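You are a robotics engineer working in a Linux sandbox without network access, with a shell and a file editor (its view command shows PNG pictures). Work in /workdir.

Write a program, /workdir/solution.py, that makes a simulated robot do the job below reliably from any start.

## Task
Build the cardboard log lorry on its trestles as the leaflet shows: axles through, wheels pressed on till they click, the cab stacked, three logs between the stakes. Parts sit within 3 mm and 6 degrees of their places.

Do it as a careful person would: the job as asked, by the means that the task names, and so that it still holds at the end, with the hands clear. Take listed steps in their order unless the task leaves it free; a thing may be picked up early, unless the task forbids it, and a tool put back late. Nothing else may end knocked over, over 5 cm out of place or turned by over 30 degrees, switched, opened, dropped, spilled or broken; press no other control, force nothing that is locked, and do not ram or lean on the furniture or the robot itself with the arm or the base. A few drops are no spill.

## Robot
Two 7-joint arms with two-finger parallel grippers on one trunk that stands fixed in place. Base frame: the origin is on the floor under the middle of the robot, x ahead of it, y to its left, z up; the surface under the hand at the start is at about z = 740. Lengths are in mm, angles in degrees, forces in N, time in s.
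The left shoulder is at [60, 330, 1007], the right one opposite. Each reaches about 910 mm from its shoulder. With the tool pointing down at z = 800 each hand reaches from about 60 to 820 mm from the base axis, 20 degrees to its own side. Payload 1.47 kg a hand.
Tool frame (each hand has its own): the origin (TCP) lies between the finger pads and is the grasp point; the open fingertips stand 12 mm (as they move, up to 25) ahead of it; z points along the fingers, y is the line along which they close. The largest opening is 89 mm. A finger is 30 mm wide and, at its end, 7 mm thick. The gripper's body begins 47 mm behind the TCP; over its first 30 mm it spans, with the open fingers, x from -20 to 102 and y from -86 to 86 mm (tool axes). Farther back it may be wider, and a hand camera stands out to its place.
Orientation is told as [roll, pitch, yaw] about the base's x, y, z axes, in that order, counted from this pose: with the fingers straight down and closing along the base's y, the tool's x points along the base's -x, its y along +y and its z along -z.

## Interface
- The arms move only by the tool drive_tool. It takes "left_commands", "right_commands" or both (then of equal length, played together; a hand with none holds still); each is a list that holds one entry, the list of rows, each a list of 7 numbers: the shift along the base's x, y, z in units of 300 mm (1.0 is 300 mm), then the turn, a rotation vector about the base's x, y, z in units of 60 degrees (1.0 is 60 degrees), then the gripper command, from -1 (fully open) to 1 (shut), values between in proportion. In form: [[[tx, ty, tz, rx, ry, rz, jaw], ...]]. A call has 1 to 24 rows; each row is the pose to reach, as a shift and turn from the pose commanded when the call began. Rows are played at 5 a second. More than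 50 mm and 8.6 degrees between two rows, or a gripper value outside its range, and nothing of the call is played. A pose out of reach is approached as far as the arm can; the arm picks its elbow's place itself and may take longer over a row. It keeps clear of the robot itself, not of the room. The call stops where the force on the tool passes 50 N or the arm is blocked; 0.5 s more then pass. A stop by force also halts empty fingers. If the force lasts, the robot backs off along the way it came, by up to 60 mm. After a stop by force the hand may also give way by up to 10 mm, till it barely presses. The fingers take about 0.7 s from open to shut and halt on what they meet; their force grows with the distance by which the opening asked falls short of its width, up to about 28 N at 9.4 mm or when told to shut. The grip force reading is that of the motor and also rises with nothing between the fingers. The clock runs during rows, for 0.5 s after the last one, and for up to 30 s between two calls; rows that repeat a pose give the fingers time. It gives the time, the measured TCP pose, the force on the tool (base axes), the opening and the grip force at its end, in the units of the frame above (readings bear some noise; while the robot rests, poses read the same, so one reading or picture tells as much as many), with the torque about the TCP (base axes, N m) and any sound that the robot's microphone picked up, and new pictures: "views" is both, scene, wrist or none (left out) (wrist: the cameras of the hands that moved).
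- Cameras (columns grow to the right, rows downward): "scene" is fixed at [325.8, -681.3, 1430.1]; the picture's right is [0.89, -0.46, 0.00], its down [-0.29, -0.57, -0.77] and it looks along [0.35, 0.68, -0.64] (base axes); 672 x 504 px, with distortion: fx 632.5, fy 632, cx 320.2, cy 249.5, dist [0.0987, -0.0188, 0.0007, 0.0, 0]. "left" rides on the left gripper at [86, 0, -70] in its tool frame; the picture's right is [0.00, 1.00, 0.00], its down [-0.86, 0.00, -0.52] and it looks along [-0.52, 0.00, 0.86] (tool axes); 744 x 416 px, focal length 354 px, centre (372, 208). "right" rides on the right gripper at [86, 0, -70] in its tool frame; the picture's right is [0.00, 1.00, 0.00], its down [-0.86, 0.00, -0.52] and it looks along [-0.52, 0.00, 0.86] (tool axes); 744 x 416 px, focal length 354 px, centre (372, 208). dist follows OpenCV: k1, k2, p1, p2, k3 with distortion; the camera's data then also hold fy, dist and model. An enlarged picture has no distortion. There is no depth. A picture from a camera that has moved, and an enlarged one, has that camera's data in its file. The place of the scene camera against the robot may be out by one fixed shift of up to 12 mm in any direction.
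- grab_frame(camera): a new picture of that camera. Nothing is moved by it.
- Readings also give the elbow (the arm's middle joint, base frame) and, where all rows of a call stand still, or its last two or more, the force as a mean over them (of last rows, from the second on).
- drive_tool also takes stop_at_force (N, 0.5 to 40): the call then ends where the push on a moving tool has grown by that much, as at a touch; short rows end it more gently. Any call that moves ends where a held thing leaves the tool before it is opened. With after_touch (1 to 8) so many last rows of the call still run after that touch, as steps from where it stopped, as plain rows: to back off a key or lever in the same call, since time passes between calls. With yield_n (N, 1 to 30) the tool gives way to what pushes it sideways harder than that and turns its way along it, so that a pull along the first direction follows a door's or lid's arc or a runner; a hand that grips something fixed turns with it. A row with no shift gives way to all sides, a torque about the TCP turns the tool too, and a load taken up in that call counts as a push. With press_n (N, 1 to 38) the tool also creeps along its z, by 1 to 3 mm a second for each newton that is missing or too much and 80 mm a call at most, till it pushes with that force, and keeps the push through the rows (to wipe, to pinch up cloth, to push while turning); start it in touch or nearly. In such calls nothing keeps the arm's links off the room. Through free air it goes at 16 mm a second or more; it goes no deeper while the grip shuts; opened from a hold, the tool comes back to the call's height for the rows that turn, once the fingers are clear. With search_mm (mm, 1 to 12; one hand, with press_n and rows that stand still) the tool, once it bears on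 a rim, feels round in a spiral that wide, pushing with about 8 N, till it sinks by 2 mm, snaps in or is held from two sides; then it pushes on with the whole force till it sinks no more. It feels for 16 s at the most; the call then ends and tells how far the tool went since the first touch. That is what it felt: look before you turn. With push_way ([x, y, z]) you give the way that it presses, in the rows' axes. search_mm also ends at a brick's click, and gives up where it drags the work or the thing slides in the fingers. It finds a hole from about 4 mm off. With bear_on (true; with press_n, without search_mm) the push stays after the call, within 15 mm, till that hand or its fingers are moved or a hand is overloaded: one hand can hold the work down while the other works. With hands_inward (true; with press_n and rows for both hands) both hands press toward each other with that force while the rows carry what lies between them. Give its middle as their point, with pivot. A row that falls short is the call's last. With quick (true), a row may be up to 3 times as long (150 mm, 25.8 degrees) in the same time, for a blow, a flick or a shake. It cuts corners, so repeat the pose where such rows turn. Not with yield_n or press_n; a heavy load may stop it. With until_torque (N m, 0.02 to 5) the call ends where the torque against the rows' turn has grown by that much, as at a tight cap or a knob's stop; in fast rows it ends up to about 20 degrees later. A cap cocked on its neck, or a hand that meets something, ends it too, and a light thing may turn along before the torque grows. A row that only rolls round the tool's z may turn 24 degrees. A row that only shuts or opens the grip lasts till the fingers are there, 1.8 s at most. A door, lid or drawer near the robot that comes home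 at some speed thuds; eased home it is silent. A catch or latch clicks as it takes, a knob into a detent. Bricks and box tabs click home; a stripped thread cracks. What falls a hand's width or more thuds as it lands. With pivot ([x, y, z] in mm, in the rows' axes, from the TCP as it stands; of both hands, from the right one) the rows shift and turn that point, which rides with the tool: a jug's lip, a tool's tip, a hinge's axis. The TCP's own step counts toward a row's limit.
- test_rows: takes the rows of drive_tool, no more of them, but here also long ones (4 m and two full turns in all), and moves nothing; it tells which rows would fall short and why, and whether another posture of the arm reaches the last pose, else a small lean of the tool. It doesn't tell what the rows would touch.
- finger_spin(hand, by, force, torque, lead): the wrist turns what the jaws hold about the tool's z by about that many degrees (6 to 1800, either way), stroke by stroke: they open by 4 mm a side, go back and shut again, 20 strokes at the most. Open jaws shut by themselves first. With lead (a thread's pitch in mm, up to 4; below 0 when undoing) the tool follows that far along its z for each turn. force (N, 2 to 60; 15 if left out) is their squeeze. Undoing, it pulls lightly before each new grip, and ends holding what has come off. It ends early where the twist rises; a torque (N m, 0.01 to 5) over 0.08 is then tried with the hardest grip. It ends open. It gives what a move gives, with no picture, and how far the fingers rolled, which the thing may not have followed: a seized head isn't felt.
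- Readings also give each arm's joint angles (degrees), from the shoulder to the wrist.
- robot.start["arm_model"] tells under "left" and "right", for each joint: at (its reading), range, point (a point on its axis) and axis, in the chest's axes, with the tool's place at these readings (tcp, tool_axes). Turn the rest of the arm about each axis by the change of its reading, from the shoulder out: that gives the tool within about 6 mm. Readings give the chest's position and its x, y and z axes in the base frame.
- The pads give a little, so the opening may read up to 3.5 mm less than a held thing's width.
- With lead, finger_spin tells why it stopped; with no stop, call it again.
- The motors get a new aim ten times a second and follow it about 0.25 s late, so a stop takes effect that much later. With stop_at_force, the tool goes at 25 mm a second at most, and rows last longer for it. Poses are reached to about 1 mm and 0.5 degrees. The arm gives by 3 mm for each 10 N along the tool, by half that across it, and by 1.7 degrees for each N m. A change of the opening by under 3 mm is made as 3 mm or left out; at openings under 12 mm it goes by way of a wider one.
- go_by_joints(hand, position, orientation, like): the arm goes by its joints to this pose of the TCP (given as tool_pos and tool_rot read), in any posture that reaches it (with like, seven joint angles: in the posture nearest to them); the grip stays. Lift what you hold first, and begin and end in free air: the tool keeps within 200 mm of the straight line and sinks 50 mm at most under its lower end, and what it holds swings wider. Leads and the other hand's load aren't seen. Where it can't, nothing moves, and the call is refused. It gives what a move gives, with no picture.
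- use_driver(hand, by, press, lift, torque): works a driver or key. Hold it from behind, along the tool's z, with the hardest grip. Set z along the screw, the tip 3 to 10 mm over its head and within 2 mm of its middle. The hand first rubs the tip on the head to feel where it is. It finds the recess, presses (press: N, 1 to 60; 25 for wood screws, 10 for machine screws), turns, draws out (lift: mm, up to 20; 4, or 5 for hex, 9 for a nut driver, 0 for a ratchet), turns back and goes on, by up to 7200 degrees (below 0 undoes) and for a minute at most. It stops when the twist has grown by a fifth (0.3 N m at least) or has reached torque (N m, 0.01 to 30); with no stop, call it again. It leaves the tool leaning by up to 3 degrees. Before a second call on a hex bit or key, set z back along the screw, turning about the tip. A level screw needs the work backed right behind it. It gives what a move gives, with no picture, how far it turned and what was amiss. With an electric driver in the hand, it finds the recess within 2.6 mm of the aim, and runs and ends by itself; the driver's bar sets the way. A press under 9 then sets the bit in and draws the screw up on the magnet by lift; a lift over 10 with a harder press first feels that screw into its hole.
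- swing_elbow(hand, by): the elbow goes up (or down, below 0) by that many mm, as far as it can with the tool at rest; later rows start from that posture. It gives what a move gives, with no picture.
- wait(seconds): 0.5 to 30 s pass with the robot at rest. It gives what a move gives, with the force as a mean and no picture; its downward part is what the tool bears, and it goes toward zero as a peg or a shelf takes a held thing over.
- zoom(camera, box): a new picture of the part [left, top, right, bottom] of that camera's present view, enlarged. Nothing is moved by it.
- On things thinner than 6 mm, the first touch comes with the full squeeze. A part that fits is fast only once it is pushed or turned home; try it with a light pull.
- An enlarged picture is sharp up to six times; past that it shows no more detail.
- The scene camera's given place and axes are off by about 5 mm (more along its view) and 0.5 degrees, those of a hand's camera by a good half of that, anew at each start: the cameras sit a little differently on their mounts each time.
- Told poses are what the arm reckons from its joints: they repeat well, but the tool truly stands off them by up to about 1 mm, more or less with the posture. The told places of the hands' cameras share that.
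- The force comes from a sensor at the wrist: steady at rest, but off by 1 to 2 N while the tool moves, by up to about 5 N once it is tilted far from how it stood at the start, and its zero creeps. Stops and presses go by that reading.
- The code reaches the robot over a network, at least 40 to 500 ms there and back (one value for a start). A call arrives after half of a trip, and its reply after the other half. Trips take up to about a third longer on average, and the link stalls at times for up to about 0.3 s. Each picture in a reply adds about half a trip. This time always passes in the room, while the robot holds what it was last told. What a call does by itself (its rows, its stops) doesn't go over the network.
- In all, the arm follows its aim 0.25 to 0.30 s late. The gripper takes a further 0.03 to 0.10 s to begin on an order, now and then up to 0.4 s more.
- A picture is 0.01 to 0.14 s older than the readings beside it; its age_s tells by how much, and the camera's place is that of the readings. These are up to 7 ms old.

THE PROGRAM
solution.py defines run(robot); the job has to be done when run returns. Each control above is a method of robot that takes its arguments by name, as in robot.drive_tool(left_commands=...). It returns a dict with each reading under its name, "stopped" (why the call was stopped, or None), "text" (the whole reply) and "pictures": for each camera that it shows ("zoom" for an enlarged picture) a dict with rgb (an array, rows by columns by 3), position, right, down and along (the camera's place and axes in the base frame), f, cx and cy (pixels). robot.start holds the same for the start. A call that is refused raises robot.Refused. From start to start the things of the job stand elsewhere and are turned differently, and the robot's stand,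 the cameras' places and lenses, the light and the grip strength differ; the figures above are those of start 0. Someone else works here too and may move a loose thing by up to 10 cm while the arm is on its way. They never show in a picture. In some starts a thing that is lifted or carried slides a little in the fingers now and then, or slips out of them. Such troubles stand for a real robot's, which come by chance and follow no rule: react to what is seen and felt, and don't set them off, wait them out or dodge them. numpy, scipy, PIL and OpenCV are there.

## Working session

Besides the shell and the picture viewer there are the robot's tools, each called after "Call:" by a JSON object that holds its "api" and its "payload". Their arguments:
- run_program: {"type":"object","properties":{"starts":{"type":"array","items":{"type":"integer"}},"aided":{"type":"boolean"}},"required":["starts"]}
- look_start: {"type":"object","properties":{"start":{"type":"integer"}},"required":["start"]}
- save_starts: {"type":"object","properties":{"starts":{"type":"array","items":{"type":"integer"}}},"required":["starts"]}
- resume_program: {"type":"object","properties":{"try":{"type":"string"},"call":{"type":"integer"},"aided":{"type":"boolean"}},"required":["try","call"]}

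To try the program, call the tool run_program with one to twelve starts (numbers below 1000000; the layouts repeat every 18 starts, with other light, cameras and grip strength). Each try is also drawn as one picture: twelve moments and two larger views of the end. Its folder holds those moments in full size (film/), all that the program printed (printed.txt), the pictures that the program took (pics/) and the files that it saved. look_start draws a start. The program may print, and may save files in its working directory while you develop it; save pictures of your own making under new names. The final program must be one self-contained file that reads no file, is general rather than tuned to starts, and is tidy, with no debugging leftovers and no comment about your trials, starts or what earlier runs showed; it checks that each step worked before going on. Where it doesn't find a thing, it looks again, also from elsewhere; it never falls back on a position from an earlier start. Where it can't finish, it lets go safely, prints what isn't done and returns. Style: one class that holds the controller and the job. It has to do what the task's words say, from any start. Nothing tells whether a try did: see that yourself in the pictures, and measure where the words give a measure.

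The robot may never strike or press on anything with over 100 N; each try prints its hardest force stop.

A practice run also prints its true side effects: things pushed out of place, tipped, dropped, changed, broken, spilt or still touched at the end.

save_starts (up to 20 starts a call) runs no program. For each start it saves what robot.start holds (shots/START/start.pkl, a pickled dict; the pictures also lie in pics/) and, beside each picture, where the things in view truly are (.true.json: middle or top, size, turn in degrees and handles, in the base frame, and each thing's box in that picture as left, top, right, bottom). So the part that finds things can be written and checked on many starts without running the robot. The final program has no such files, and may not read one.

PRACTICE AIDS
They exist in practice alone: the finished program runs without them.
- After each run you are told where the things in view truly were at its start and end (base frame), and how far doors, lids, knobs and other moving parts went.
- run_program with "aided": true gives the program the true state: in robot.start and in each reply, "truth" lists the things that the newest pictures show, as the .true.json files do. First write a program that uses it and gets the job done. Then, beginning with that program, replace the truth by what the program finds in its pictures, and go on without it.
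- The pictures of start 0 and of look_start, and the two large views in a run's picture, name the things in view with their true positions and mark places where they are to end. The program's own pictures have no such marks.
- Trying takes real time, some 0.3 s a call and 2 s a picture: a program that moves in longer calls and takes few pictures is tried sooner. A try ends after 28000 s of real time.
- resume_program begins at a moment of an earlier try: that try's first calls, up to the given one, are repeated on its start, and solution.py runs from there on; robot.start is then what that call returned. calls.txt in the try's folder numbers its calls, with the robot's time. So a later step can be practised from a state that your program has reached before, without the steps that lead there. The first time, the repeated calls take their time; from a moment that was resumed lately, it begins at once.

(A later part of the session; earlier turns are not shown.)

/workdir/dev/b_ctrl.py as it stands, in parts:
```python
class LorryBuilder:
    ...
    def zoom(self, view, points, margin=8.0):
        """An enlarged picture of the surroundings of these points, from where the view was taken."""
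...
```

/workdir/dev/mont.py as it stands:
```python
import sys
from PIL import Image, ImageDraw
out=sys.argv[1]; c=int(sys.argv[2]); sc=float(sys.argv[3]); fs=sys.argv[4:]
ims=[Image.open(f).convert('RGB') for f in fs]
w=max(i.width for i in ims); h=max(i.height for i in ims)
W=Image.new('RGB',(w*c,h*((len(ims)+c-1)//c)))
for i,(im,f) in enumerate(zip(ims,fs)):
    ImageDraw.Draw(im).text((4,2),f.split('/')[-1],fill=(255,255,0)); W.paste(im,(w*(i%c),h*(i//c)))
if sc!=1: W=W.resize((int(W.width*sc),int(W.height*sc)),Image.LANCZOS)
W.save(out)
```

```bash
cd /workdir; cat runs/006_start5/printed.txt; ls runs/006_start5
```

```text
left mount [-0.09 -3.48 -1.52 -0.02 -0.03  0.06] rms 0.34524683521573674 [638.73  -4.39 747.93]
right mount [ 1.59 -0.46 -2.46 -0.19 -0.04  0.01] rms 0.4759262529776944 [639.35  -5.25 747.56]
   fit#9 chassis at [24.98  0.04 -0.02] d [-0.02  0.04 -0.02] r [ 0.02 -0.01 -0.02] q 0.98 n 789
   t29 left [-39.75 199.72 185.34] err [ 0.2  -0.13  0.27] F [-0.3  0.1  0.3] T [-0.02, -0.04, 0.0] w 52.7 0.0 [ 58  26 -52  99  23  66  34]   
   t33 left [ 20.66 257.78 134.6 ] err [ 0.66  0.28 -0.09] F [ 1.2 -0.8  0.2] T [0.12, 0.17, -0.09] w 52.7 0.1 [  14   34  -22   90   46   69 -116]   
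   t34 left [ 19.76 257.84  69.9 ] err [-0.24  0.34  0.21] F [ 1.2 -1.3  0. ] T [0.17, 0.16, -0.08] w 52.7 0.0 [  14   39  -21   92   50   64 -121]   
   fit#11 axle at [ 19.92 241.56  21.7 ] d [-0.08  0.56  0.  ] r [-0.07 -0.   -0.02] q 0.85 n 104
   t36 left [ 20.2  257.84  34.94] err [ 0.27 -0.23  0.27] F [ 1.4 -1.2  0.2] T [0.16, 0.19, -0.09] w 52.7 0.1 [  13   42  -19   92   51   61 -123] {'stop_at_force': 6}  
   t38 left [ 20.3  258.15  35.44] err [0.37 0.07 0.77] F [ 0.6  -1.39  2.5 ] T [0.15, 0.2, -0.09] w 39.1 23.9 [  13   42  -19   92   51   61 -123]   
   t39 left [ 19.6  258.22  69.34] err [-0.32  0.14 -0.33] F [ 1.2 -1.3 -0.3] T [0.14, 0.17, -0.08] w 38.8 23.2 [  13   39  -20   92   49   63 -121]   
   fit#13 axle at [ 19.53 241.47  54.08] d [ 0.53 -0.2  -1.74] r [ 0.06  0.   -0.18] q 0.60 n 74
   t41 left [-37.22 141.16  74.28] err [-0.04 -0.26  0.58] F [ 1.5 -1.6 -0.1] T [0.19, 0.2, -0.11] w 38.8 23.7 [  26   30  -18  107   52   52 -115]   
   t42 left [-36.94 141.38  38.28] err [ 0.23 -0.06 -0.42] F [ 1.1 -1.4 -0.3] T [0.16, 0.15, -0.07] w 38.8 23.4 [  25   34  -16  106   55   49 -118]   
   fit#15 axle at [-37.12 124.87  20.7 ] d [-0.14  0.21 -1.81] r [-0.25 -0.    0.09] q 0.61 n 75
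   fit#16 chassis at [24.98  0.04 -0.02] d [0. 0. 0.] r [-0. -0. -0.] q 0.00 n 0
   t43 left [-36.72 135.93  40.52] err [ 0.29 -0.22 -0.06] F [ 1.2 -1.3 -0.1] T [0.17, 0.16, -0.08] w 38.8 23.6 [  25   33  -15  106   54   49 -117]   
   t44 left [-36.49 125.63  41.04] err [ 0.52 -0.52  0.46] F [ 1.1 -1.  -0.2] T [0.16, 0.16, -0.09] w 38.8 23.6 [  26   34  -15  106   54   48 -116] {'stop_at_force': 6}  
   t46 left [-37.17 116.03  40.66] err [-0.15 -0.12  0.09] F [ 1.5 -0.9 -0.3] T [0.19, 0.22, -0.13] w 38.8 23.7 [  27   34  -14  106   54   48 -116] {'stop_at_force': 6}  
   t47 left [-36.77 115.53  40.66] err [0.27 9.38 0.11] F [ 1.8  0.  -0.1] T [0.15, 0.18, -0.05] w 38.8 23.8 [  26   34  -14  106   54   47 -115] {'stop_at_force': 6} stopped in row 2 (left hand): the force on the tool changed by as much as was asked; the commanded pose now lies on the row's line, as far along as the tool got ["stopped in row 2 (left hand): the force on the tool changed by as much as was asked; the commanded pose now lies on the row's line, as far along as the tool got"]
   t48 left [-36.97 115.53  40.56] err [-0.2 -0.  -0.1] F [ 1.7  0.3 -0.1] T [0.19, 0.16, -0.02] w 38.8 23.2 [  26   34  -14  106   54   47 -115]   
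   fit#18 chassis at [24.63 -0.17  0.32] d [-0.35 -0.21  0.34] r [-0.2   0.71  1.06] q 0.87 n 82
   t49 left [-37.01 115.55  40.49] err [-0.3 -0.3  0. ] F [ 1.5 -1.3 -0.2] T [0.16, 0.2, -0.11] w 50.0 0.0 [  26   34  -14  106   54   47 -115]   
   t50 left [-36.35 141.28  65.45] err [ 0.37  0.43 -0.03] F [ 1.2 -1.4  0. ] T [0.18, 0.17, -0.08] w 50.0 0.0 [  25   30  -16  107   52   50 -115]   
   t52 left [-37.66 160.59 145.53] err [-0.95 -0.26  0.04] F [ 1.2 -1.3 -0.1] T [0.16, 0.17, -0.09] w 50.0 0.1 [  24   22  -18  106   44   58 -108]   
   t53 left [-37.36 160.69 145.83] err [-0.65 -0.16  0.34] F [ 1.2 -1.1 -0.1] T [0.13, 0.15, -0.08] w 53.0 0.0 [  24   22  -18  106   44   58 -108]   
   t55 left [ 94.48 257.39 134.46] err [-0.52 -0.11 -0.23] F [ 1.4 -1.1 -0.1] T [0.16, 0.18, -0.1] w 53.0 0.0 [   8   50  -19   62   45   78 -109]   
   t56 left [ 94.36 257.2   69.16] err [-0.64 -0.29 -0.53] F [ 1.2 -1.3  0. ] T [0.16, 0.17, -0.08] w 53.0 0.2 [   7   54  -17   65   47   71 -113]   
   fit#20 axle at [ 94.82 241.49  21.75] d [-0.18  0.49  0.05] r [-0.13  0.   -0.01] q 0.87 n 107
   t58 left [ 94.79 257.46  34.41] err [-0.04 -0.55 -0.3 ] F [ 1.2 -1.4  0.2] T [0.19, 0.16, -0.07] w 53.0 0.1 [   7   57  -16   66   47   68 -114] {'stop_at_force': 6}  
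   t60 left [ 94.89 257.56  34.91] err [ 0.06 -0.45  0.2 ] F [ 1.3 -1.5  0.2] T [0.2, 0.18, -0.08] w 38.8 24.3 [   7   57  -16   66   47   68 -114]   
   t62 left [ 94.79 257.62  69.21] err [-0.04 -0.4  -0.5 ] F [ 1.3 -1.3 -0.2] T [0.18, 0.18, -0.1] w 38.8 24.2 [   8   54  -18   65   48   72 -113]   
   fit#22 axle at [ 94.61 241.33  52.8 ] d [ 0.26 -0.25 -3.09] r [ 0.23 -0.   -0.05] q 0.63 n 78
   t63 left [ 86.89 142.06  74.33] err [ 0.09  1.12 -0.13] F [ 1.1 -1.   0. ] T [0.15, 0.15, -0.08] w 38.8 24.1 [  17   52  -15   68   47   65 -104]   
   t65 left [ 87.66 140.98  40.33] err [0.85 0.02 0.87] F [ 1.1 -1.4 -0.1] T [0.18, 0.15, -0.07] w 38.8 23.9 [  18   56  -16   68   49   63 -107]   
   fit#24 axle at [ 87.52 125.04  21.05] d [-0.4   0.33 -2.84] r [-0.27  0.    0.32] q 0.68 n 84
   fit#25 chassis at [24.98  0.04 -0.02] d [0. 0. 0.] r [-0. -0. -0.] q 0.00 n 0
   t67 left [ 87.61 135.81  41.78] err [ 0.32  0.27 -0.59] F [ 1.1 -1.3  0.1] T [0.18, 0.16, -0.07] w 38.8 24.4 [  18   56  -16   67   48   63 -106]   
   t68 left [ 87.62 132.71  42.09] err [ 0.35  7.17 -0.25] F [0.7 0.5 0.4] T [0.19, 0.17, -0.14] w 39.1 24.4 [  18   56  -16   66   48   63 -105] {'stop_at_force': 6} stopped in row 3 (left hand): the force on the tool changed by as much as was asked; the commanded pose now lies on the row's line, as far along as the tool got ["stopped in row 3 (left hand): the force on the tool changed by as much as was asked; the commanded pose now lies on the row's line, as far along as the tool got"]
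   t69 left [ 87.12 132.71  42.09] err [-0.5 -0.   0. ] F [ 1.1  0.8 -0. ] T [0.23, 0.2, -0.14] w 38.8 23.6 [  18   56  -16   67   48   63 -106]   
   fit#27 chassis at [25.32 -0.03  0.02] d [ 0.34 -0.07  0.04] r [ 0.1  -0.39 -0.84] q 0.68 n 15
   t70 left [ 87.25 132.35  41.81] err [-0.5 -0.6 -0.3] F [ 1.3 -1.5  0.4] T [0.23, 0.17, -0.09] w 50.0 0.1 [  18   56  -16   67   48   63 -106]   
   t72 left [ 86.64 157.3   66.76] err [-1.12 -0.65 -0.35] F [ 1.2 -1.5  0. ] T [0.18, 0.17, -0.09] w 50.0 0.0 [  16   53  -16   68   47   65 -106]   
   t73 left [ 87.7  177.47 147.52] err [-0.05 -0.48  0.4 ] F [ 1.2 -1.3  0.1] T [0.17, 0.17, -0.09] w 50.0 0.0 [  14   47  -17   65   44   73 -103]   
112.13042402267456
ax20.jpg
ax95.jpg
calls.txt
f009_chassis.jpg
f011_axle.jpg
f013_axle.jpg
f015_axle.jpg
f016_chassis.jpg
f018_chassis.jpg
f020_axle.jpg
f022_axle.jpg
f024_axle.jpg
f025_chassis.jpg
f027_chassis.jpg
film
film.png
pics
printed.txt
solution.py
```

```bash
cd /workdir/runs/006_start5; python3 ../../dev/mont.py /tmp/a.png 2 1 f011_axle.jpg f013_axle.jpg f015_axle.jpg f016_chassis.jpg f018_chassis.jpg ax20.jpg
```

```text
(no output)
```

View /tmp/a.png

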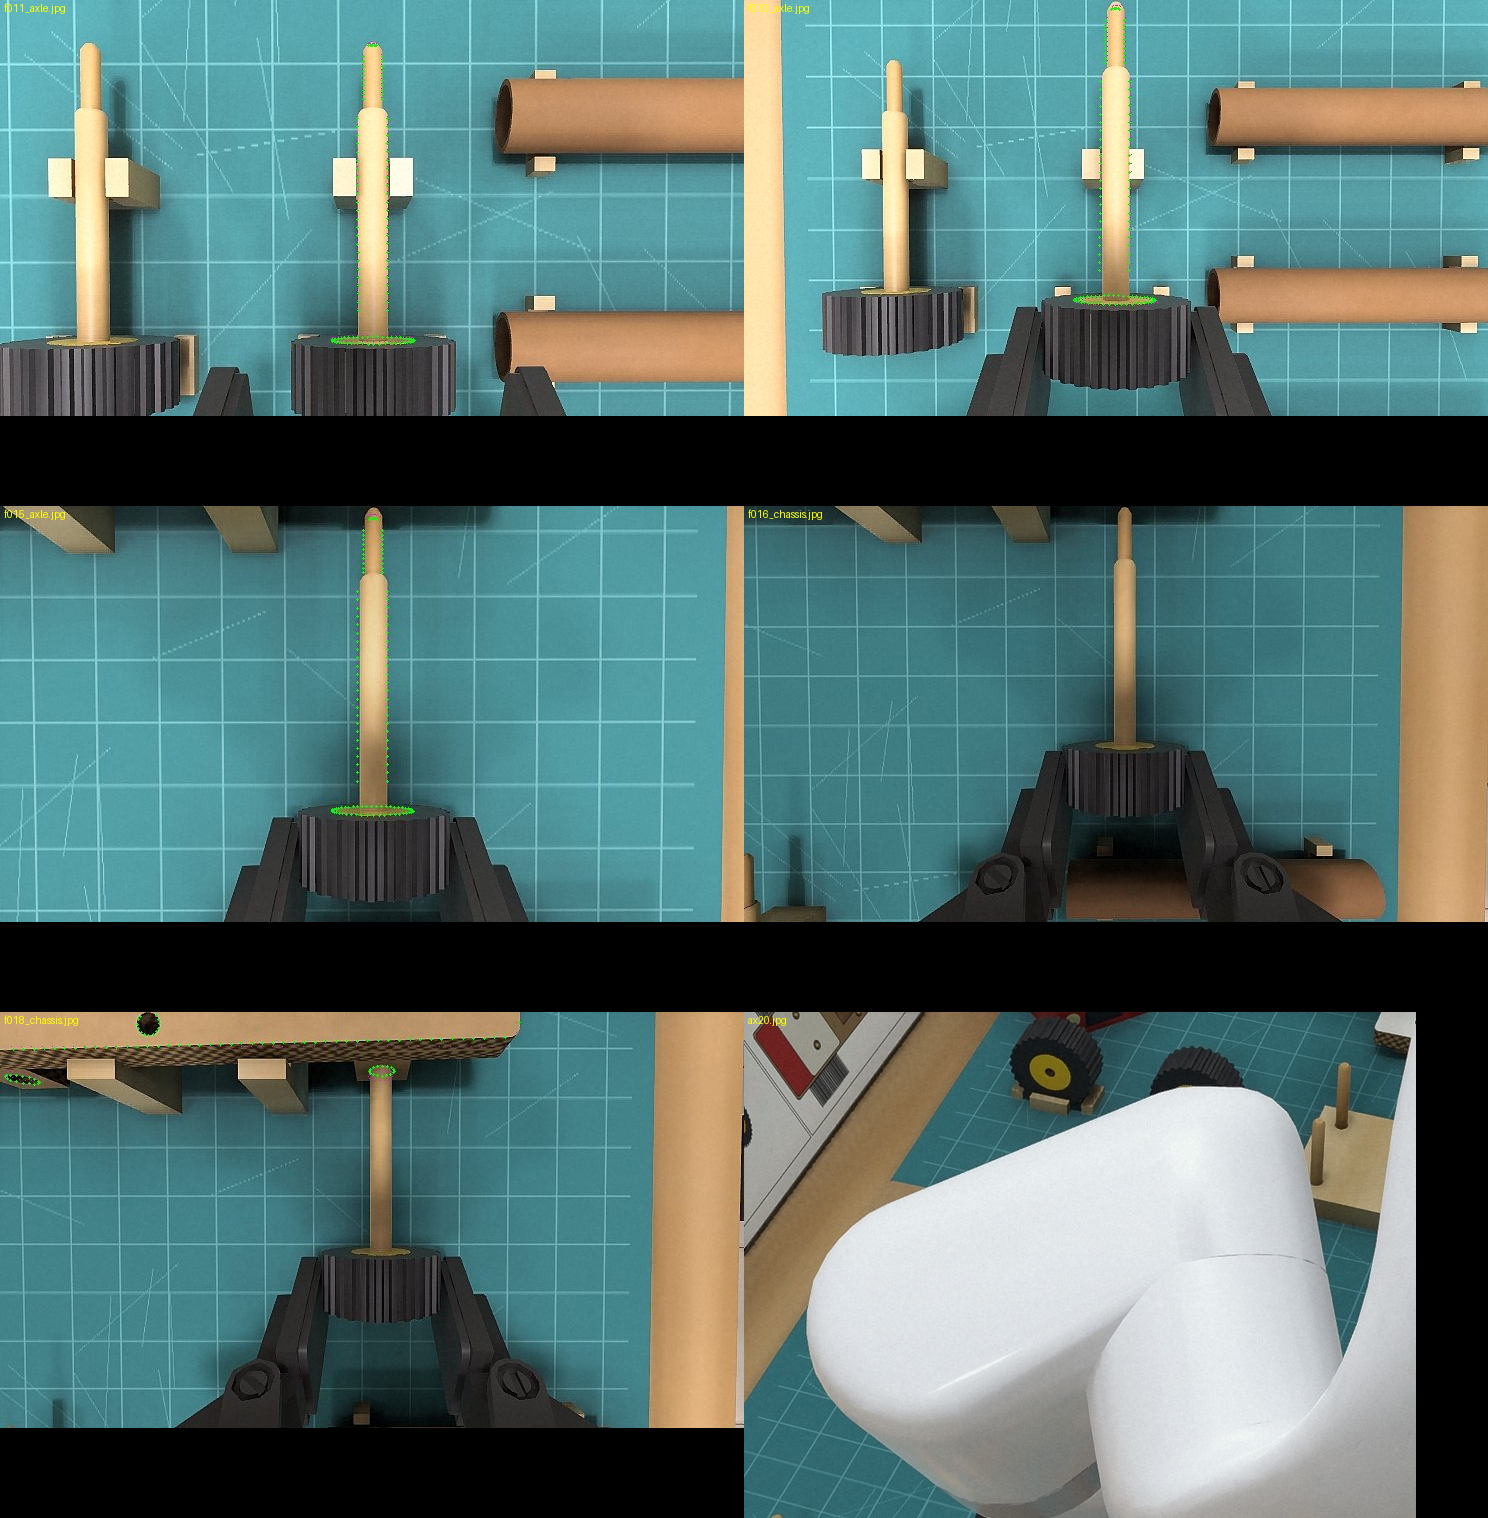

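```bash
cd /workdir/runs/006_start5; grep -n zoom calls.txt | head; ls pics | head -60 | tr '\n' ' '; python3 - <<'E'
from PIL import Image
import numpy as np, glob
im=Image.open('f015_axle.jpg').crop((300,0,450,416)).resize((450,1248),Image.NEAREST)
z=sorted(glob.glob('pics/*zoom.png'))[2]
i2=Image.open(z).convert('RGB'); print(np.array(i2)[150,354:394].T)
W=Image.new('RGB',(900,1248)); W.paste(im,(0,0)); W.paste(i2.crop((300,0,450,416)).resize((450,1248),Image.NEAREST),(450,0)); W.save('/tmp/a.png')
E
```

```text
22:22 34.3 s zoom
27:27 39.6 s zoom
31:31 42.4 s zoom
38:38 47.9 s zoom
46:46 56.1 s zoom
51:51 61.7 s zoom
55:55 65.0 s zoom
60:60 69.3 s zoom
000_left.json 000_left.png 000_right.json 000_right.png 000_scene.json 000_scene.png 002_left.json 002_left.png 004_left.json 004_left.png 007_left.json 007_left.png 010_left.json 010_left.png 012_right.json 012_right.png 014_right.json 014_right.png 017_right.json 017_right.png 019_right.json 019_right.png 026_left.json 026_left.png 027_zoom.json 027_zoom.png 032_left.json 032_left.png 033_zoom.json 033_zoom.png 036_left.json 036_left.png 037_zoom.json 037_zoom.png 044_left.json 044_left.png 045_zoom.json 045_zoom.png 054_left.json 054_left.png 055_zoom.json 055_zoom.png 060_left.json 060_left.png 061_zoom.json 061_zoom.png 064_left.json 064_left.png 065_zoom.json 065_zoom.png 070_left.json 070_left.png 071_zoom.json 071_zoom.png [[ 69  67  67  65  65 106 202 210 220 228 230 233 233 234 236 237 237 236
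  237 237 234 234 234 235 235 232 231 229 229 223 222 213 200 140  76  74
   68  70  74  72]
 [127 126 123 119 107 120 187 178 185 197 200 204 205 209 213 215 216 215
  216 218 214 213 211 209 209 205 202 197 197 188 185 178 178 148 116 132
  131 133 135 134]
 [134 132 129 123 106 104 151 129 131 140 144 149 152 156 159 163 164 165
  167 169 165 165 162 158 156 150 146 141 140 132 132 129 140 130 116 137
  137 140 142 141]]
```

View /tmp/a.png

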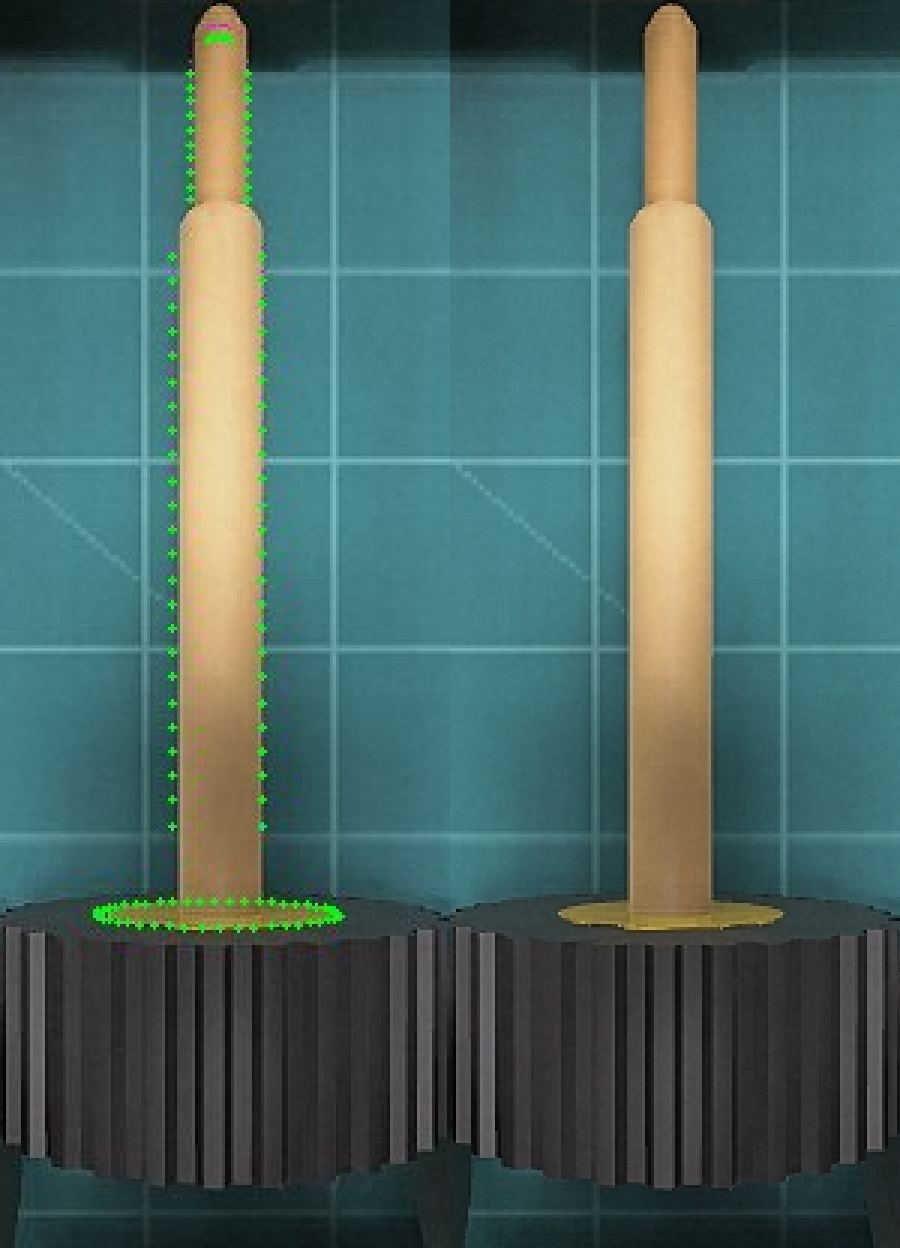

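```bash
cd /workdir/dev; wc -l *.py; cat a_geom.py
```

```text
  374 a_geom.py
  135 b_ctrl.py
   44 dbg.py
   24 e1.py
   25 e2.py
   30 e3.py
   36 e4.py
   57 lib0.py
   44 meas.py
   10 mont.py
   20 t_grid.py
  128 vis0.py
  927 total
"""Build the cardboard log lorry on its trestles.

All places are in the frame of the cutting mat: origin in the middle of its top, x along its short
side (away from the robot), z up. Every hand picture is located on the mat's printed grid, and parts
are located by fitting their outlines to the pictures. Poses are 4 x 4 matrices; mm, degrees, N.
"""
from types import SimpleNamespace

import cv2
import numpy as np
from scipy.ndimage import gaussian_filter1d
from scipy.optimize import least_squares
from scipy.spatial.transform import Rotation

X, Y, Z = np.eye(3)
DOWN = np.diag([-1.0, 1.0, -1.0, 1.0])
SIDE = {"left": 1, "right": -1}
OTHER = {"left": "right", "right": "left"}

TABLE_TOP, MAT_THICKNESS, MAT_HALF, GRID = 740.0, 8.0, np.array([150.0, 350.0]), 20.0

# The chassis' origin lies at mat level under its middle, with x toward the lorry's rear.
DECK_TOP, DECK_BOTTOM, DECK_HALF = 44.8, 32.2, (100.0, 30.0)
BORE_X, BORE_Z = (-62.0, 62.0), 23.2
DOWEL_X, DOWEL_Y, DOWEL_TOP = -52.0, 14.0, 95.8
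SOCKETS = [(72.0, 23.8), (4.0, 23.8), (72.0, -23.8), (4.0, -23.8)]
# Wheels and axles have their origin in the wheel's middle; an axle's shaft points along -y.
TYRE, WHEEL_HALF, HUB, WHEEL_Y = 21.5, 9.0, 11.0, 39.6
SHOULDER, AXLE_TIP = 70.2, 87.0
# Cab blocks have their origin on the underside between the holes: front, rear, half width, height.
BLOCKS = {"bonnet": (-46.0, 22.0, 28.0, 22.4), "window": (-20.0, 20.0, 26.0, 20.2), "roof": (-22.0, 22.0, 28.0, 9.0)}
# Stakes and logs have their origin in the middle and lie along z: radius, half length.
RODS = {"stake": (3.0, 25.0), "log": (10.0, 55.0)}
LOG_X = 38.0

# What an outline looks like: any change of colour, brighter inside, warmer inside, a thin light line.
ANY, BRIGHT, WARM, LINE = range(4)


# ---------------------------------------------------------------------------------------------- poses

def pose(place=(0, 0, 0), turn=(0, 0, 0)):
    """The pose with that origin and rotation vector."""
    out = np.eye(4)
    out[:3, :3] = Rotation.from_rotvec(np.array(turn, float), degrees=True).as_matrix()
    out[:3, 3] = place
    return out


def inv(frame):
    return np.linalg.inv(frame)


def apply(frame, points):
    return np.asarray(points, float) @ frame[:3, :3].T + frame[:3, 3]


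def turn_of(frame):
    return Rotation.from_matrix(frame[:3, :3]).as_rotvec(degrees=True)


def heading(frame):
    return np.degrees(np.arctan2(frame[1, 0], frame[0, 0]))


def norm(vectors):
    return np.linalg.norm(vectors, axis=-1)


def unit(vectors):
    return vectors / np.maximum(norm(vectors), 1e-9)[..., None]


def angle(a, b):
    return np.degrees(np.arccos(np.clip(unit(a) @ unit(b), -1, 1)))


def swing(a, b):
    """The shortest rotation vector that takes direction a to direction b."""
    return unit(np.cross(a, b)) * angle(a, b)


def moved(frame, shift=(0, 0, 0), turn=(0, 0, 0)):
    """The frame, shifted and turned about its own origin; both are given in the outer axes."""
    out = pose(turn=turn) @ frame
    out[:3, 3] = frame[:3, 3] + shift
    return out


def tool_at(place, yaw=0.0, lean=(0, 0, 0)):
    """The tool pointing down at that place, yawed and then leant by a rotation vector."""
    return pose(place, lean) @ pose(turn=yaw * Z) @ DOWN


def yaw_and_lean(tool):
    lean = swing(-Z, tool[:3, 2])
    return heading(pose(turn=-lean) @ tool @ DOWN), lean


def fingertip(opening):
    """How far the fingertips stand ahead of the TCP; the linkage carries them forward as they shut."""
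    return np.sqrt(55.0 ** 2 - ((opening - 18.0) / 2) ** 2) - 29.8


# ---------------------------------------------------------------------------------------------- shapes
# An outline is an array of rows: point (3), tangent (3), outward direction (3), look (1).
# A box is (pose, low corner, high corner).

def trace(points, tangents, outward, look):
    return np.column_stack([*np.broadcast_arrays(points, tangents, outward), np.full(len(points), look)])


def line(start, end, outward, look, count):
    start, end = np.array(start, float), np.array(end, float)
    return trace(np.linspace(start, end, count), unit(end - start), outward, look)


def ring(centre, axis, radius, look, count, hole=False):
    u = X if abs(axis[0]) < 0.7 else Y
    steps = np.linspace(0, 2 * np.pi, count, endpoint=False)[:, None]
    radial = np.cos(steps) * u + np.sin(steps) * np.cross(axis, u)
    return trace(centre + radius * radial, np.cross(axis, radial), -radial if hole else radial, look)


def flanks(start, end, radius, eye, look, count):
    """The two sides of a cylinder as the eye sees them."""
    start, end = np.array(start, float), np.array(end, float)
    axis = unit(end - start)
    to_eye = eye - start - axis * ((eye - start) @ axis)
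    share = min(radius / norm(to_eye), 0.99)
    sides = [share * unit(to_eye) + s * np.sqrt(1 - share ** 2) * np.cross(axis, unit(to_eye)) for s in (-1, 1)]
    return np.vstack([line(start + radius * side, end + radius * side, side, look, count) for side in sides])


def rod_end(centre, axis, radius, chamfer, eye, look):
    """The outer contour of a chamfered end."""
    rows = ring(centre, axis, radius - chamfer[0], look, 24)
    away = rows[:, 6:9] @ unit(eye - centre) * np.sign(axis @ (eye - centre))
    if abs(axis @ unit(eye - centre)) > chamfer[1] / np.hypot(*chamfer) and axis @ (eye - centre) < 0:
        rows = ring(centre - chamfer[1] * axis, axis, radius, look, 24)
    rows[:, 6:9] = axis
    return rows[away < -0.55]


def rectangle(x0, x1, half, z, look, spacing):
    nx, ny = int((x1 - x0) / spacing), int(2 * half / spacing)
    return np.vstack([line((x0 + 4, s * half, z), (x1 - 4, s * half, z), s * Y, look, nx) for s in (-1, 1)]
                     + [line((x, 4 - half, z), (x, half - 4, z), s * X, look, ny) for x, s in ((x0, -1), (x1, 1))])


def grid_outline():
    reach = MAT_HALF - 12
    rows = []
    for across, along in ((0, 1), (1, 0)):
        steps = np.arange(-MAT_HALF[along], MAT_HALF[along], 4.0) + 2
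        for at in np.arange(GRID - MAT_HALF[across], reach[across], GRID):
            points = at * np.eye(3)[across] + steps[abs(steps) < reach[along], None] * np.eye(3)[along]
            clear = abs(points[:, along] % GRID - GRID / 2) > 1
            rows.append(trace(points[clear], np.eye(3)[along], np.eye(3)[across], LINE))
    return np.vstack(rows)


GRID_OUTLINE = grid_outline()


def outline(kind, eye):
    """The edges of a part that an eye (given in the part's frame) can see."""
    if kind == "mat":
        return GRID_OUTLINE
    if kind == "chassis":
        rows = [rectangle(-DECK_HALF[0], DECK_HALF[0], DECK_HALF[1], DECK_TOP, ANY, 3.0)]
        rows += [ring(np.array([x, y, DECK_TOP]), Z, 3.1, BRIGHT, 16, hole=True) for x, y in SOCKETS]
        side = np.sign(eye[1])
        if side * eye[1] > DECK_HALF[1] + 0.3 * eye[2]:
            rows += [ring(np.array([x, side * DECK_HALF[1], BORE_Z]), Y, 4.2, BRIGHT, 16, hole=True) for x in BORE_X]
    elif kind in BLOCKS:
        front, rear, half, height = BLOCKS[kind]
        rows = [rectangle(front, rear, half, height, ANY, 2.0)]
        rows += [ring(np.array([0, s * DOWEL_Y, height]), Z, 3.3, BRIGHT, 24, hole=True) for s in (-1, 1)]
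    elif kind in ("wheel", "axle"):
        face = np.sign(eye[1]) * WHEEL_HALF * Y
        rows = [ring(face, Y, HUB, WARM, 48)]
        if kind == "wheel":
            rows.append(ring(face, Y, 2.65, BRIGHT, 20, hole=True))
        else:
            rows += [flanks(-(WHEEL_HALF + 8) * Y, (2 - SHOULDER) * Y, 4.0, eye, ANY, 24),
                     flanks(-(SHOULDER + 3) * Y, (2.5 - AXLE_TIP) * Y, 2.5, eye, ANY, 10),
                     rod_end(-AXLE_TIP * Y, -Y, 2.5, (1.1, 1.7), eye, ANY)]
    else:
        radius, half = RODS[kind]
        rows = [flanks((3 - half) * Z, (half - 3) * Z, radius, eye, ANY, 24)]
        chamfer = (1.1, 1.7) if kind == "stake" else (0.0, 1e-3)
        rows += [rod_end(s * half * Z, s * Z, radius, chamfer, eye, ANY) for s in (-1, 1)]
    return np.vstack(rows)


def box(frame, low, high):
    return frame, np.array(low, float), np.array(high, float)


def finger_boxes(tool, opening):
    tip, gap = fingertip(opening), opening / 2
    boxes = []
    for inner, outer, z0, z1, half in ((-0.3, 8, tip - 16, tip + 0.5, 16), (-0.3, 13, tip - 45, tip - 16, 16),
                                       (2, 30, tip - 70, tip - 36, 17)):
        boxes += [box(tool, (-half, gap + inner, z0), (half, gap + outer, z1)),
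                  box(tool, (-half, -gap - outer, z0), (half, -gap - inner, z1))]
    return boxes


def hidden(points, eye, boxes):
    """Which points have one of the boxes between them and the eye."""
    out = np.zeros(len(points), bool)
    for frame, low, high in boxes:
        back = inv(frame)
        start = apply(back, eye)
        way = apply(back, points) - start
        way[abs(way) < 1e-9] = 1e-9
        a, b = (low - start) / way, (high - start) / way
        enter, leave = np.minimum(a, b).max(axis=1), np.maximum(a, b).min(axis=1)
        out |= (enter < leave) & (leave > 0) & (enter < 0.995)
    return out


# ---------------------------------------------------------------------------------------------- pictures
# A view holds a picture (rgb), its camera's pose, focal length (f) and centre, and the boxes that block it.

def project(view, points):
    """Pixels and depths of points."""
    local = (np.asarray(points, float) - view.pose[:3, 3]) @ view.pose[:3, :3]
    return local[..., :2] / np.maximum(local[..., 2:], 1.0) * view.f + view.centre, local[..., 2]


def at_height(view, pixels, z):
    """Where the rays through these pixels reach that height."""
    flat = (np.asarray(pixels, float) - view.centre) / view.f
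    rays = np.concatenate([flat, np.ones(flat.shape[:-1] + (1,))], axis=-1) @ view.pose[:3, :3].T
    return view.pose[:3, 3] + rays * (z - view.pose[2, 3]) / np.minimum(rays[..., 2:], -1e-3)


def sample(image, pixels):
    pixels = pixels.astype(np.float32)
    return cv2.remap(image, pixels[..., 0], pixels[..., 1], cv2.INTER_LINEAR, borderMode=cv2.BORDER_REPLICATE)


def in_picture(view, points, margin=3):
    pixels, depth = project(view, points)
    size = np.array(view.rgb.shape[1::-1])
    return (depth > 20) & (pixels > margin).all(axis=-1) & (pixels < size - 1 - margin).all(axis=-1)


def is_mat(rgb):
    r, g, b = np.moveaxis(rgb, -1, 0)
    return (g > 1.2 * r) & (b > 1.2 * r) & (b < 1.3 * g) & (g > 35)


def visible_outline(view, kind, part):
    """The outline's points in sight: places, pixels, outward normals in the picture, depths, looks."""
    eye = view.pose[:3, 3]
    rows = outline(kind, apply(inv(part), eye))
    points = apply(part, rows[:, :3])
    keep = in_picture(view, points)
    keep[keep] = ~hidden(points[keep], eye, view.blockers)
    rows, points = rows[keep], points[keep]
    pixels, depth = project(view, points)
    tangents, outward = (project(view, points + 0.1 * rows[:, k:k + 3] @ part[:3, :3].T)[0] - pixels for k in (3, 6))
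    normals = unit(tangents)[:, ::-1] * [1, -1]
    normals *= np.where((normals * outward).sum(axis=1) < 0, -1, 1)[:, None]
    return points, pixels, normals, depth, rows[:, 9]


def edge_offsets(view, pixels, normals, reach, looks):
    """For each outline pixel, how far along its normal the matching edge lies (NaN without one)."""
    span = np.ceil(reach.max()) + 5
    steps = np.arange(-span, span + 0.1, 0.5)
    across = pixels[:, None] + normals[:, None] * steps[:, None]
    along = normals[:, None, ::-1] * [1, -1]
    profile = sum(sample(view.rgb, across + k * along) for k in (-1.5, 0, 1.5)) / 3
    if looks[0] == LINE:
        light = np.log(profile.sum(axis=2) + 10)
        strength = -gaussian_filter1d(light, 2.6, axis=1, order=2, mode="nearest", truncate=6) * 2500
        mat = is_mat(profile)
        fitting = np.roll(mat, 8, axis=1) & np.roll(mat, -8, axis=1)
    else:
        slope = -2 * gaussian_filter1d(profile, 2, axis=1, order=1, mode="nearest")
        strength = norm(slope)
        fitting = np.select([looks[:, None] == BRIGHT, looks[:, None] == WARM],
                            [slope.sum(axis=2), slope[..., 0] - slope[..., 2]], strength) > 0.3 * strength
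    peak = (strength >= np.roll(strength, 1, axis=1)) & (strength > np.roll(strength, -1, axis=1))
    peak &= fitting & (strength > 3) & (abs(steps) <= reach[:, None])
    best = np.clip((peak * np.sqrt(abs(strength)) * np.exp(-(steps / reach[:, None]) ** 2)).argmax(axis=1), 1, len(steps) - 2)
    index = np.arange(len(best))
    a, b, c = (strength[index, best + k] for k in (-1, 0, 1))
    return np.where(peak[index, best], steps[best] + 0.25 * (a - c) / np.minimum(a - 2 * b + c, -1e-6), np.nan)


def fit(views, kind, guess, spread, axes=np.eye(4), reaches=(2.5, 1.5, 0.8, 0.5, 0.5)):
    """Fit a part's outline to the views.

    The pose may leave the guess by about `spread` (three shifts, three turns, along `axes`).
    Returns the pose, the share of the outline in sight that lies on edges, and the number of such points.
    """
    both = np.kron(np.eye(2), axes[:3, :3])
    stiffness = both @ np.diag(1 / np.square(np.array(spread, float))) @ both.T
    change, part, matched, total = np.zeros(6), guess, 0, 1
    for reach in reaches:
        slopes, gaps, blurs = [], [], []
        total = 0
        for view in views:
            points, pixels, normals, depth, looks = visible_outline(view, kind, part)
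            if len(points) == 0:
                continue
            total += len(points)
            scale = view.f / depth
            offsets = edge_offsets(view, pixels, normals, np.maximum(reach * scale, 1.8), looks)
            lever = (normals * (pixels - view.centre)).sum(axis=1) / view.f
            pull = np.column_stack([normals, -lever]) @ view.pose[:3, :3].T
            found = np.isfinite(offsets)
            slopes.append(np.hstack([pull, np.radians(np.cross(points - part[:3, 3], pull))])[found])
            gaps.append((offsets / scale)[found])
            blurs.append(np.hypot(0.2 * reach, 0.35 / scale)[found])
        if total == 0:
            return guess, 0.0, 0
        slopes, gaps, blurs = np.vstack(slopes), np.concatenate(gaps), np.concatenate(blurs)
        step = np.zeros(6)
        for _ in range(6):
            misses = (gaps - slopes @ step) / blurs
            weights = 0.25 / blurs ** 2 / (1 + misses ** 2) ** 1.5
            step = np.linalg.solve((slopes.T * weights) @ slopes + stiffness,
                                   slopes.T @ (weights * gaps) - stiffness @ change)
        change += step
        part = moved(part, step[:3], step[3:])
        matched = int((abs(misses) < 2).sum())
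    return part, matched / total, matched


def plan_view(view, image, half, z=0.0, cell=1.0):
    """An image laid onto the plane at that height (rows along x), with the cells in sight."""
    xs, ys = (np.arange(-h, h + cell / 2, cell) for h in half)
    points = np.stack(np.broadcast_arrays(xs[:, None], ys, z), axis=-1)
    return sample(image, project(view, points)[0]), in_picture(view, points)


def grid_shift(view):
    """By how much (less than half a square) the grid seems shifted from where the view expects it."""
    light = np.log(view.rgb.sum(axis=2) + 10)
    mat = cv2.erode(is_mat(view.rgb).astype(np.uint8), np.ones((7, 7), np.uint8))
    ridges, seen = plan_view(view, (light - cv2.GaussianBlur(light, (0, 0), 2)) * mat, MAT_HALF, cell=0.5)
    period = int(GRID / 0.5)
    shift = np.zeros(3)
    for axis in (0, 1):
        folded = (ridges * seen).sum(axis=1 - axis)[:-1].reshape(-1, period).sum(axis=0)
        shift[axis] = (gaussian_filter1d(folded, 2.5, mode="wrap").argmax() * 0.5 + GRID / 2) % GRID - GRID / 2
    return shift


def mat_place(views, reach, yaws):
    """The mat's pose within that reach of the origin, from where the views show its colour and where not."""
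    cell = 2.0
    evidence = 0
    for view in views:
        mat, seen = plan_view(view, is_mat(view.rgb).astype(np.float32), MAT_HALF + reach + 30, cell=cell)
        bright = plan_view(view, view.rgb[..., 0], MAT_HALF + reach + 30, cell=cell)[0] > 70
        evidence = evidence + seen * np.where(mat > 0.5, 1.0, -0.6 * bright)
    middle = (np.array(evidence.shape) - 1) / 2
    size = tuple(int(v) + 1 for v in 2 * MAT_HALF[::-1] / cell)
    best = (-np.inf, np.eye(4))
    for yaw in yaws:
        turned = cv2.warpAffine(evidence, cv2.getRotationMatrix2D(tuple(middle[::-1]), -yaw, 1), evidence.shape[::-1])
        score = cv2.boxFilter(turned, -1, size, normalize=False, borderType=cv2.BORDER_CONSTANT)
        place = (np.array(np.unravel_index(score.argmax(), score.shape)) - middle) * cell
        if score.max() > best[0]:
            best = (score.max(), pose(turn=yaw * Z) @ pose((*place, 0)))
    return best[1], best[0] * cell ** 2 / (4 * MAT_HALF.prod())
```

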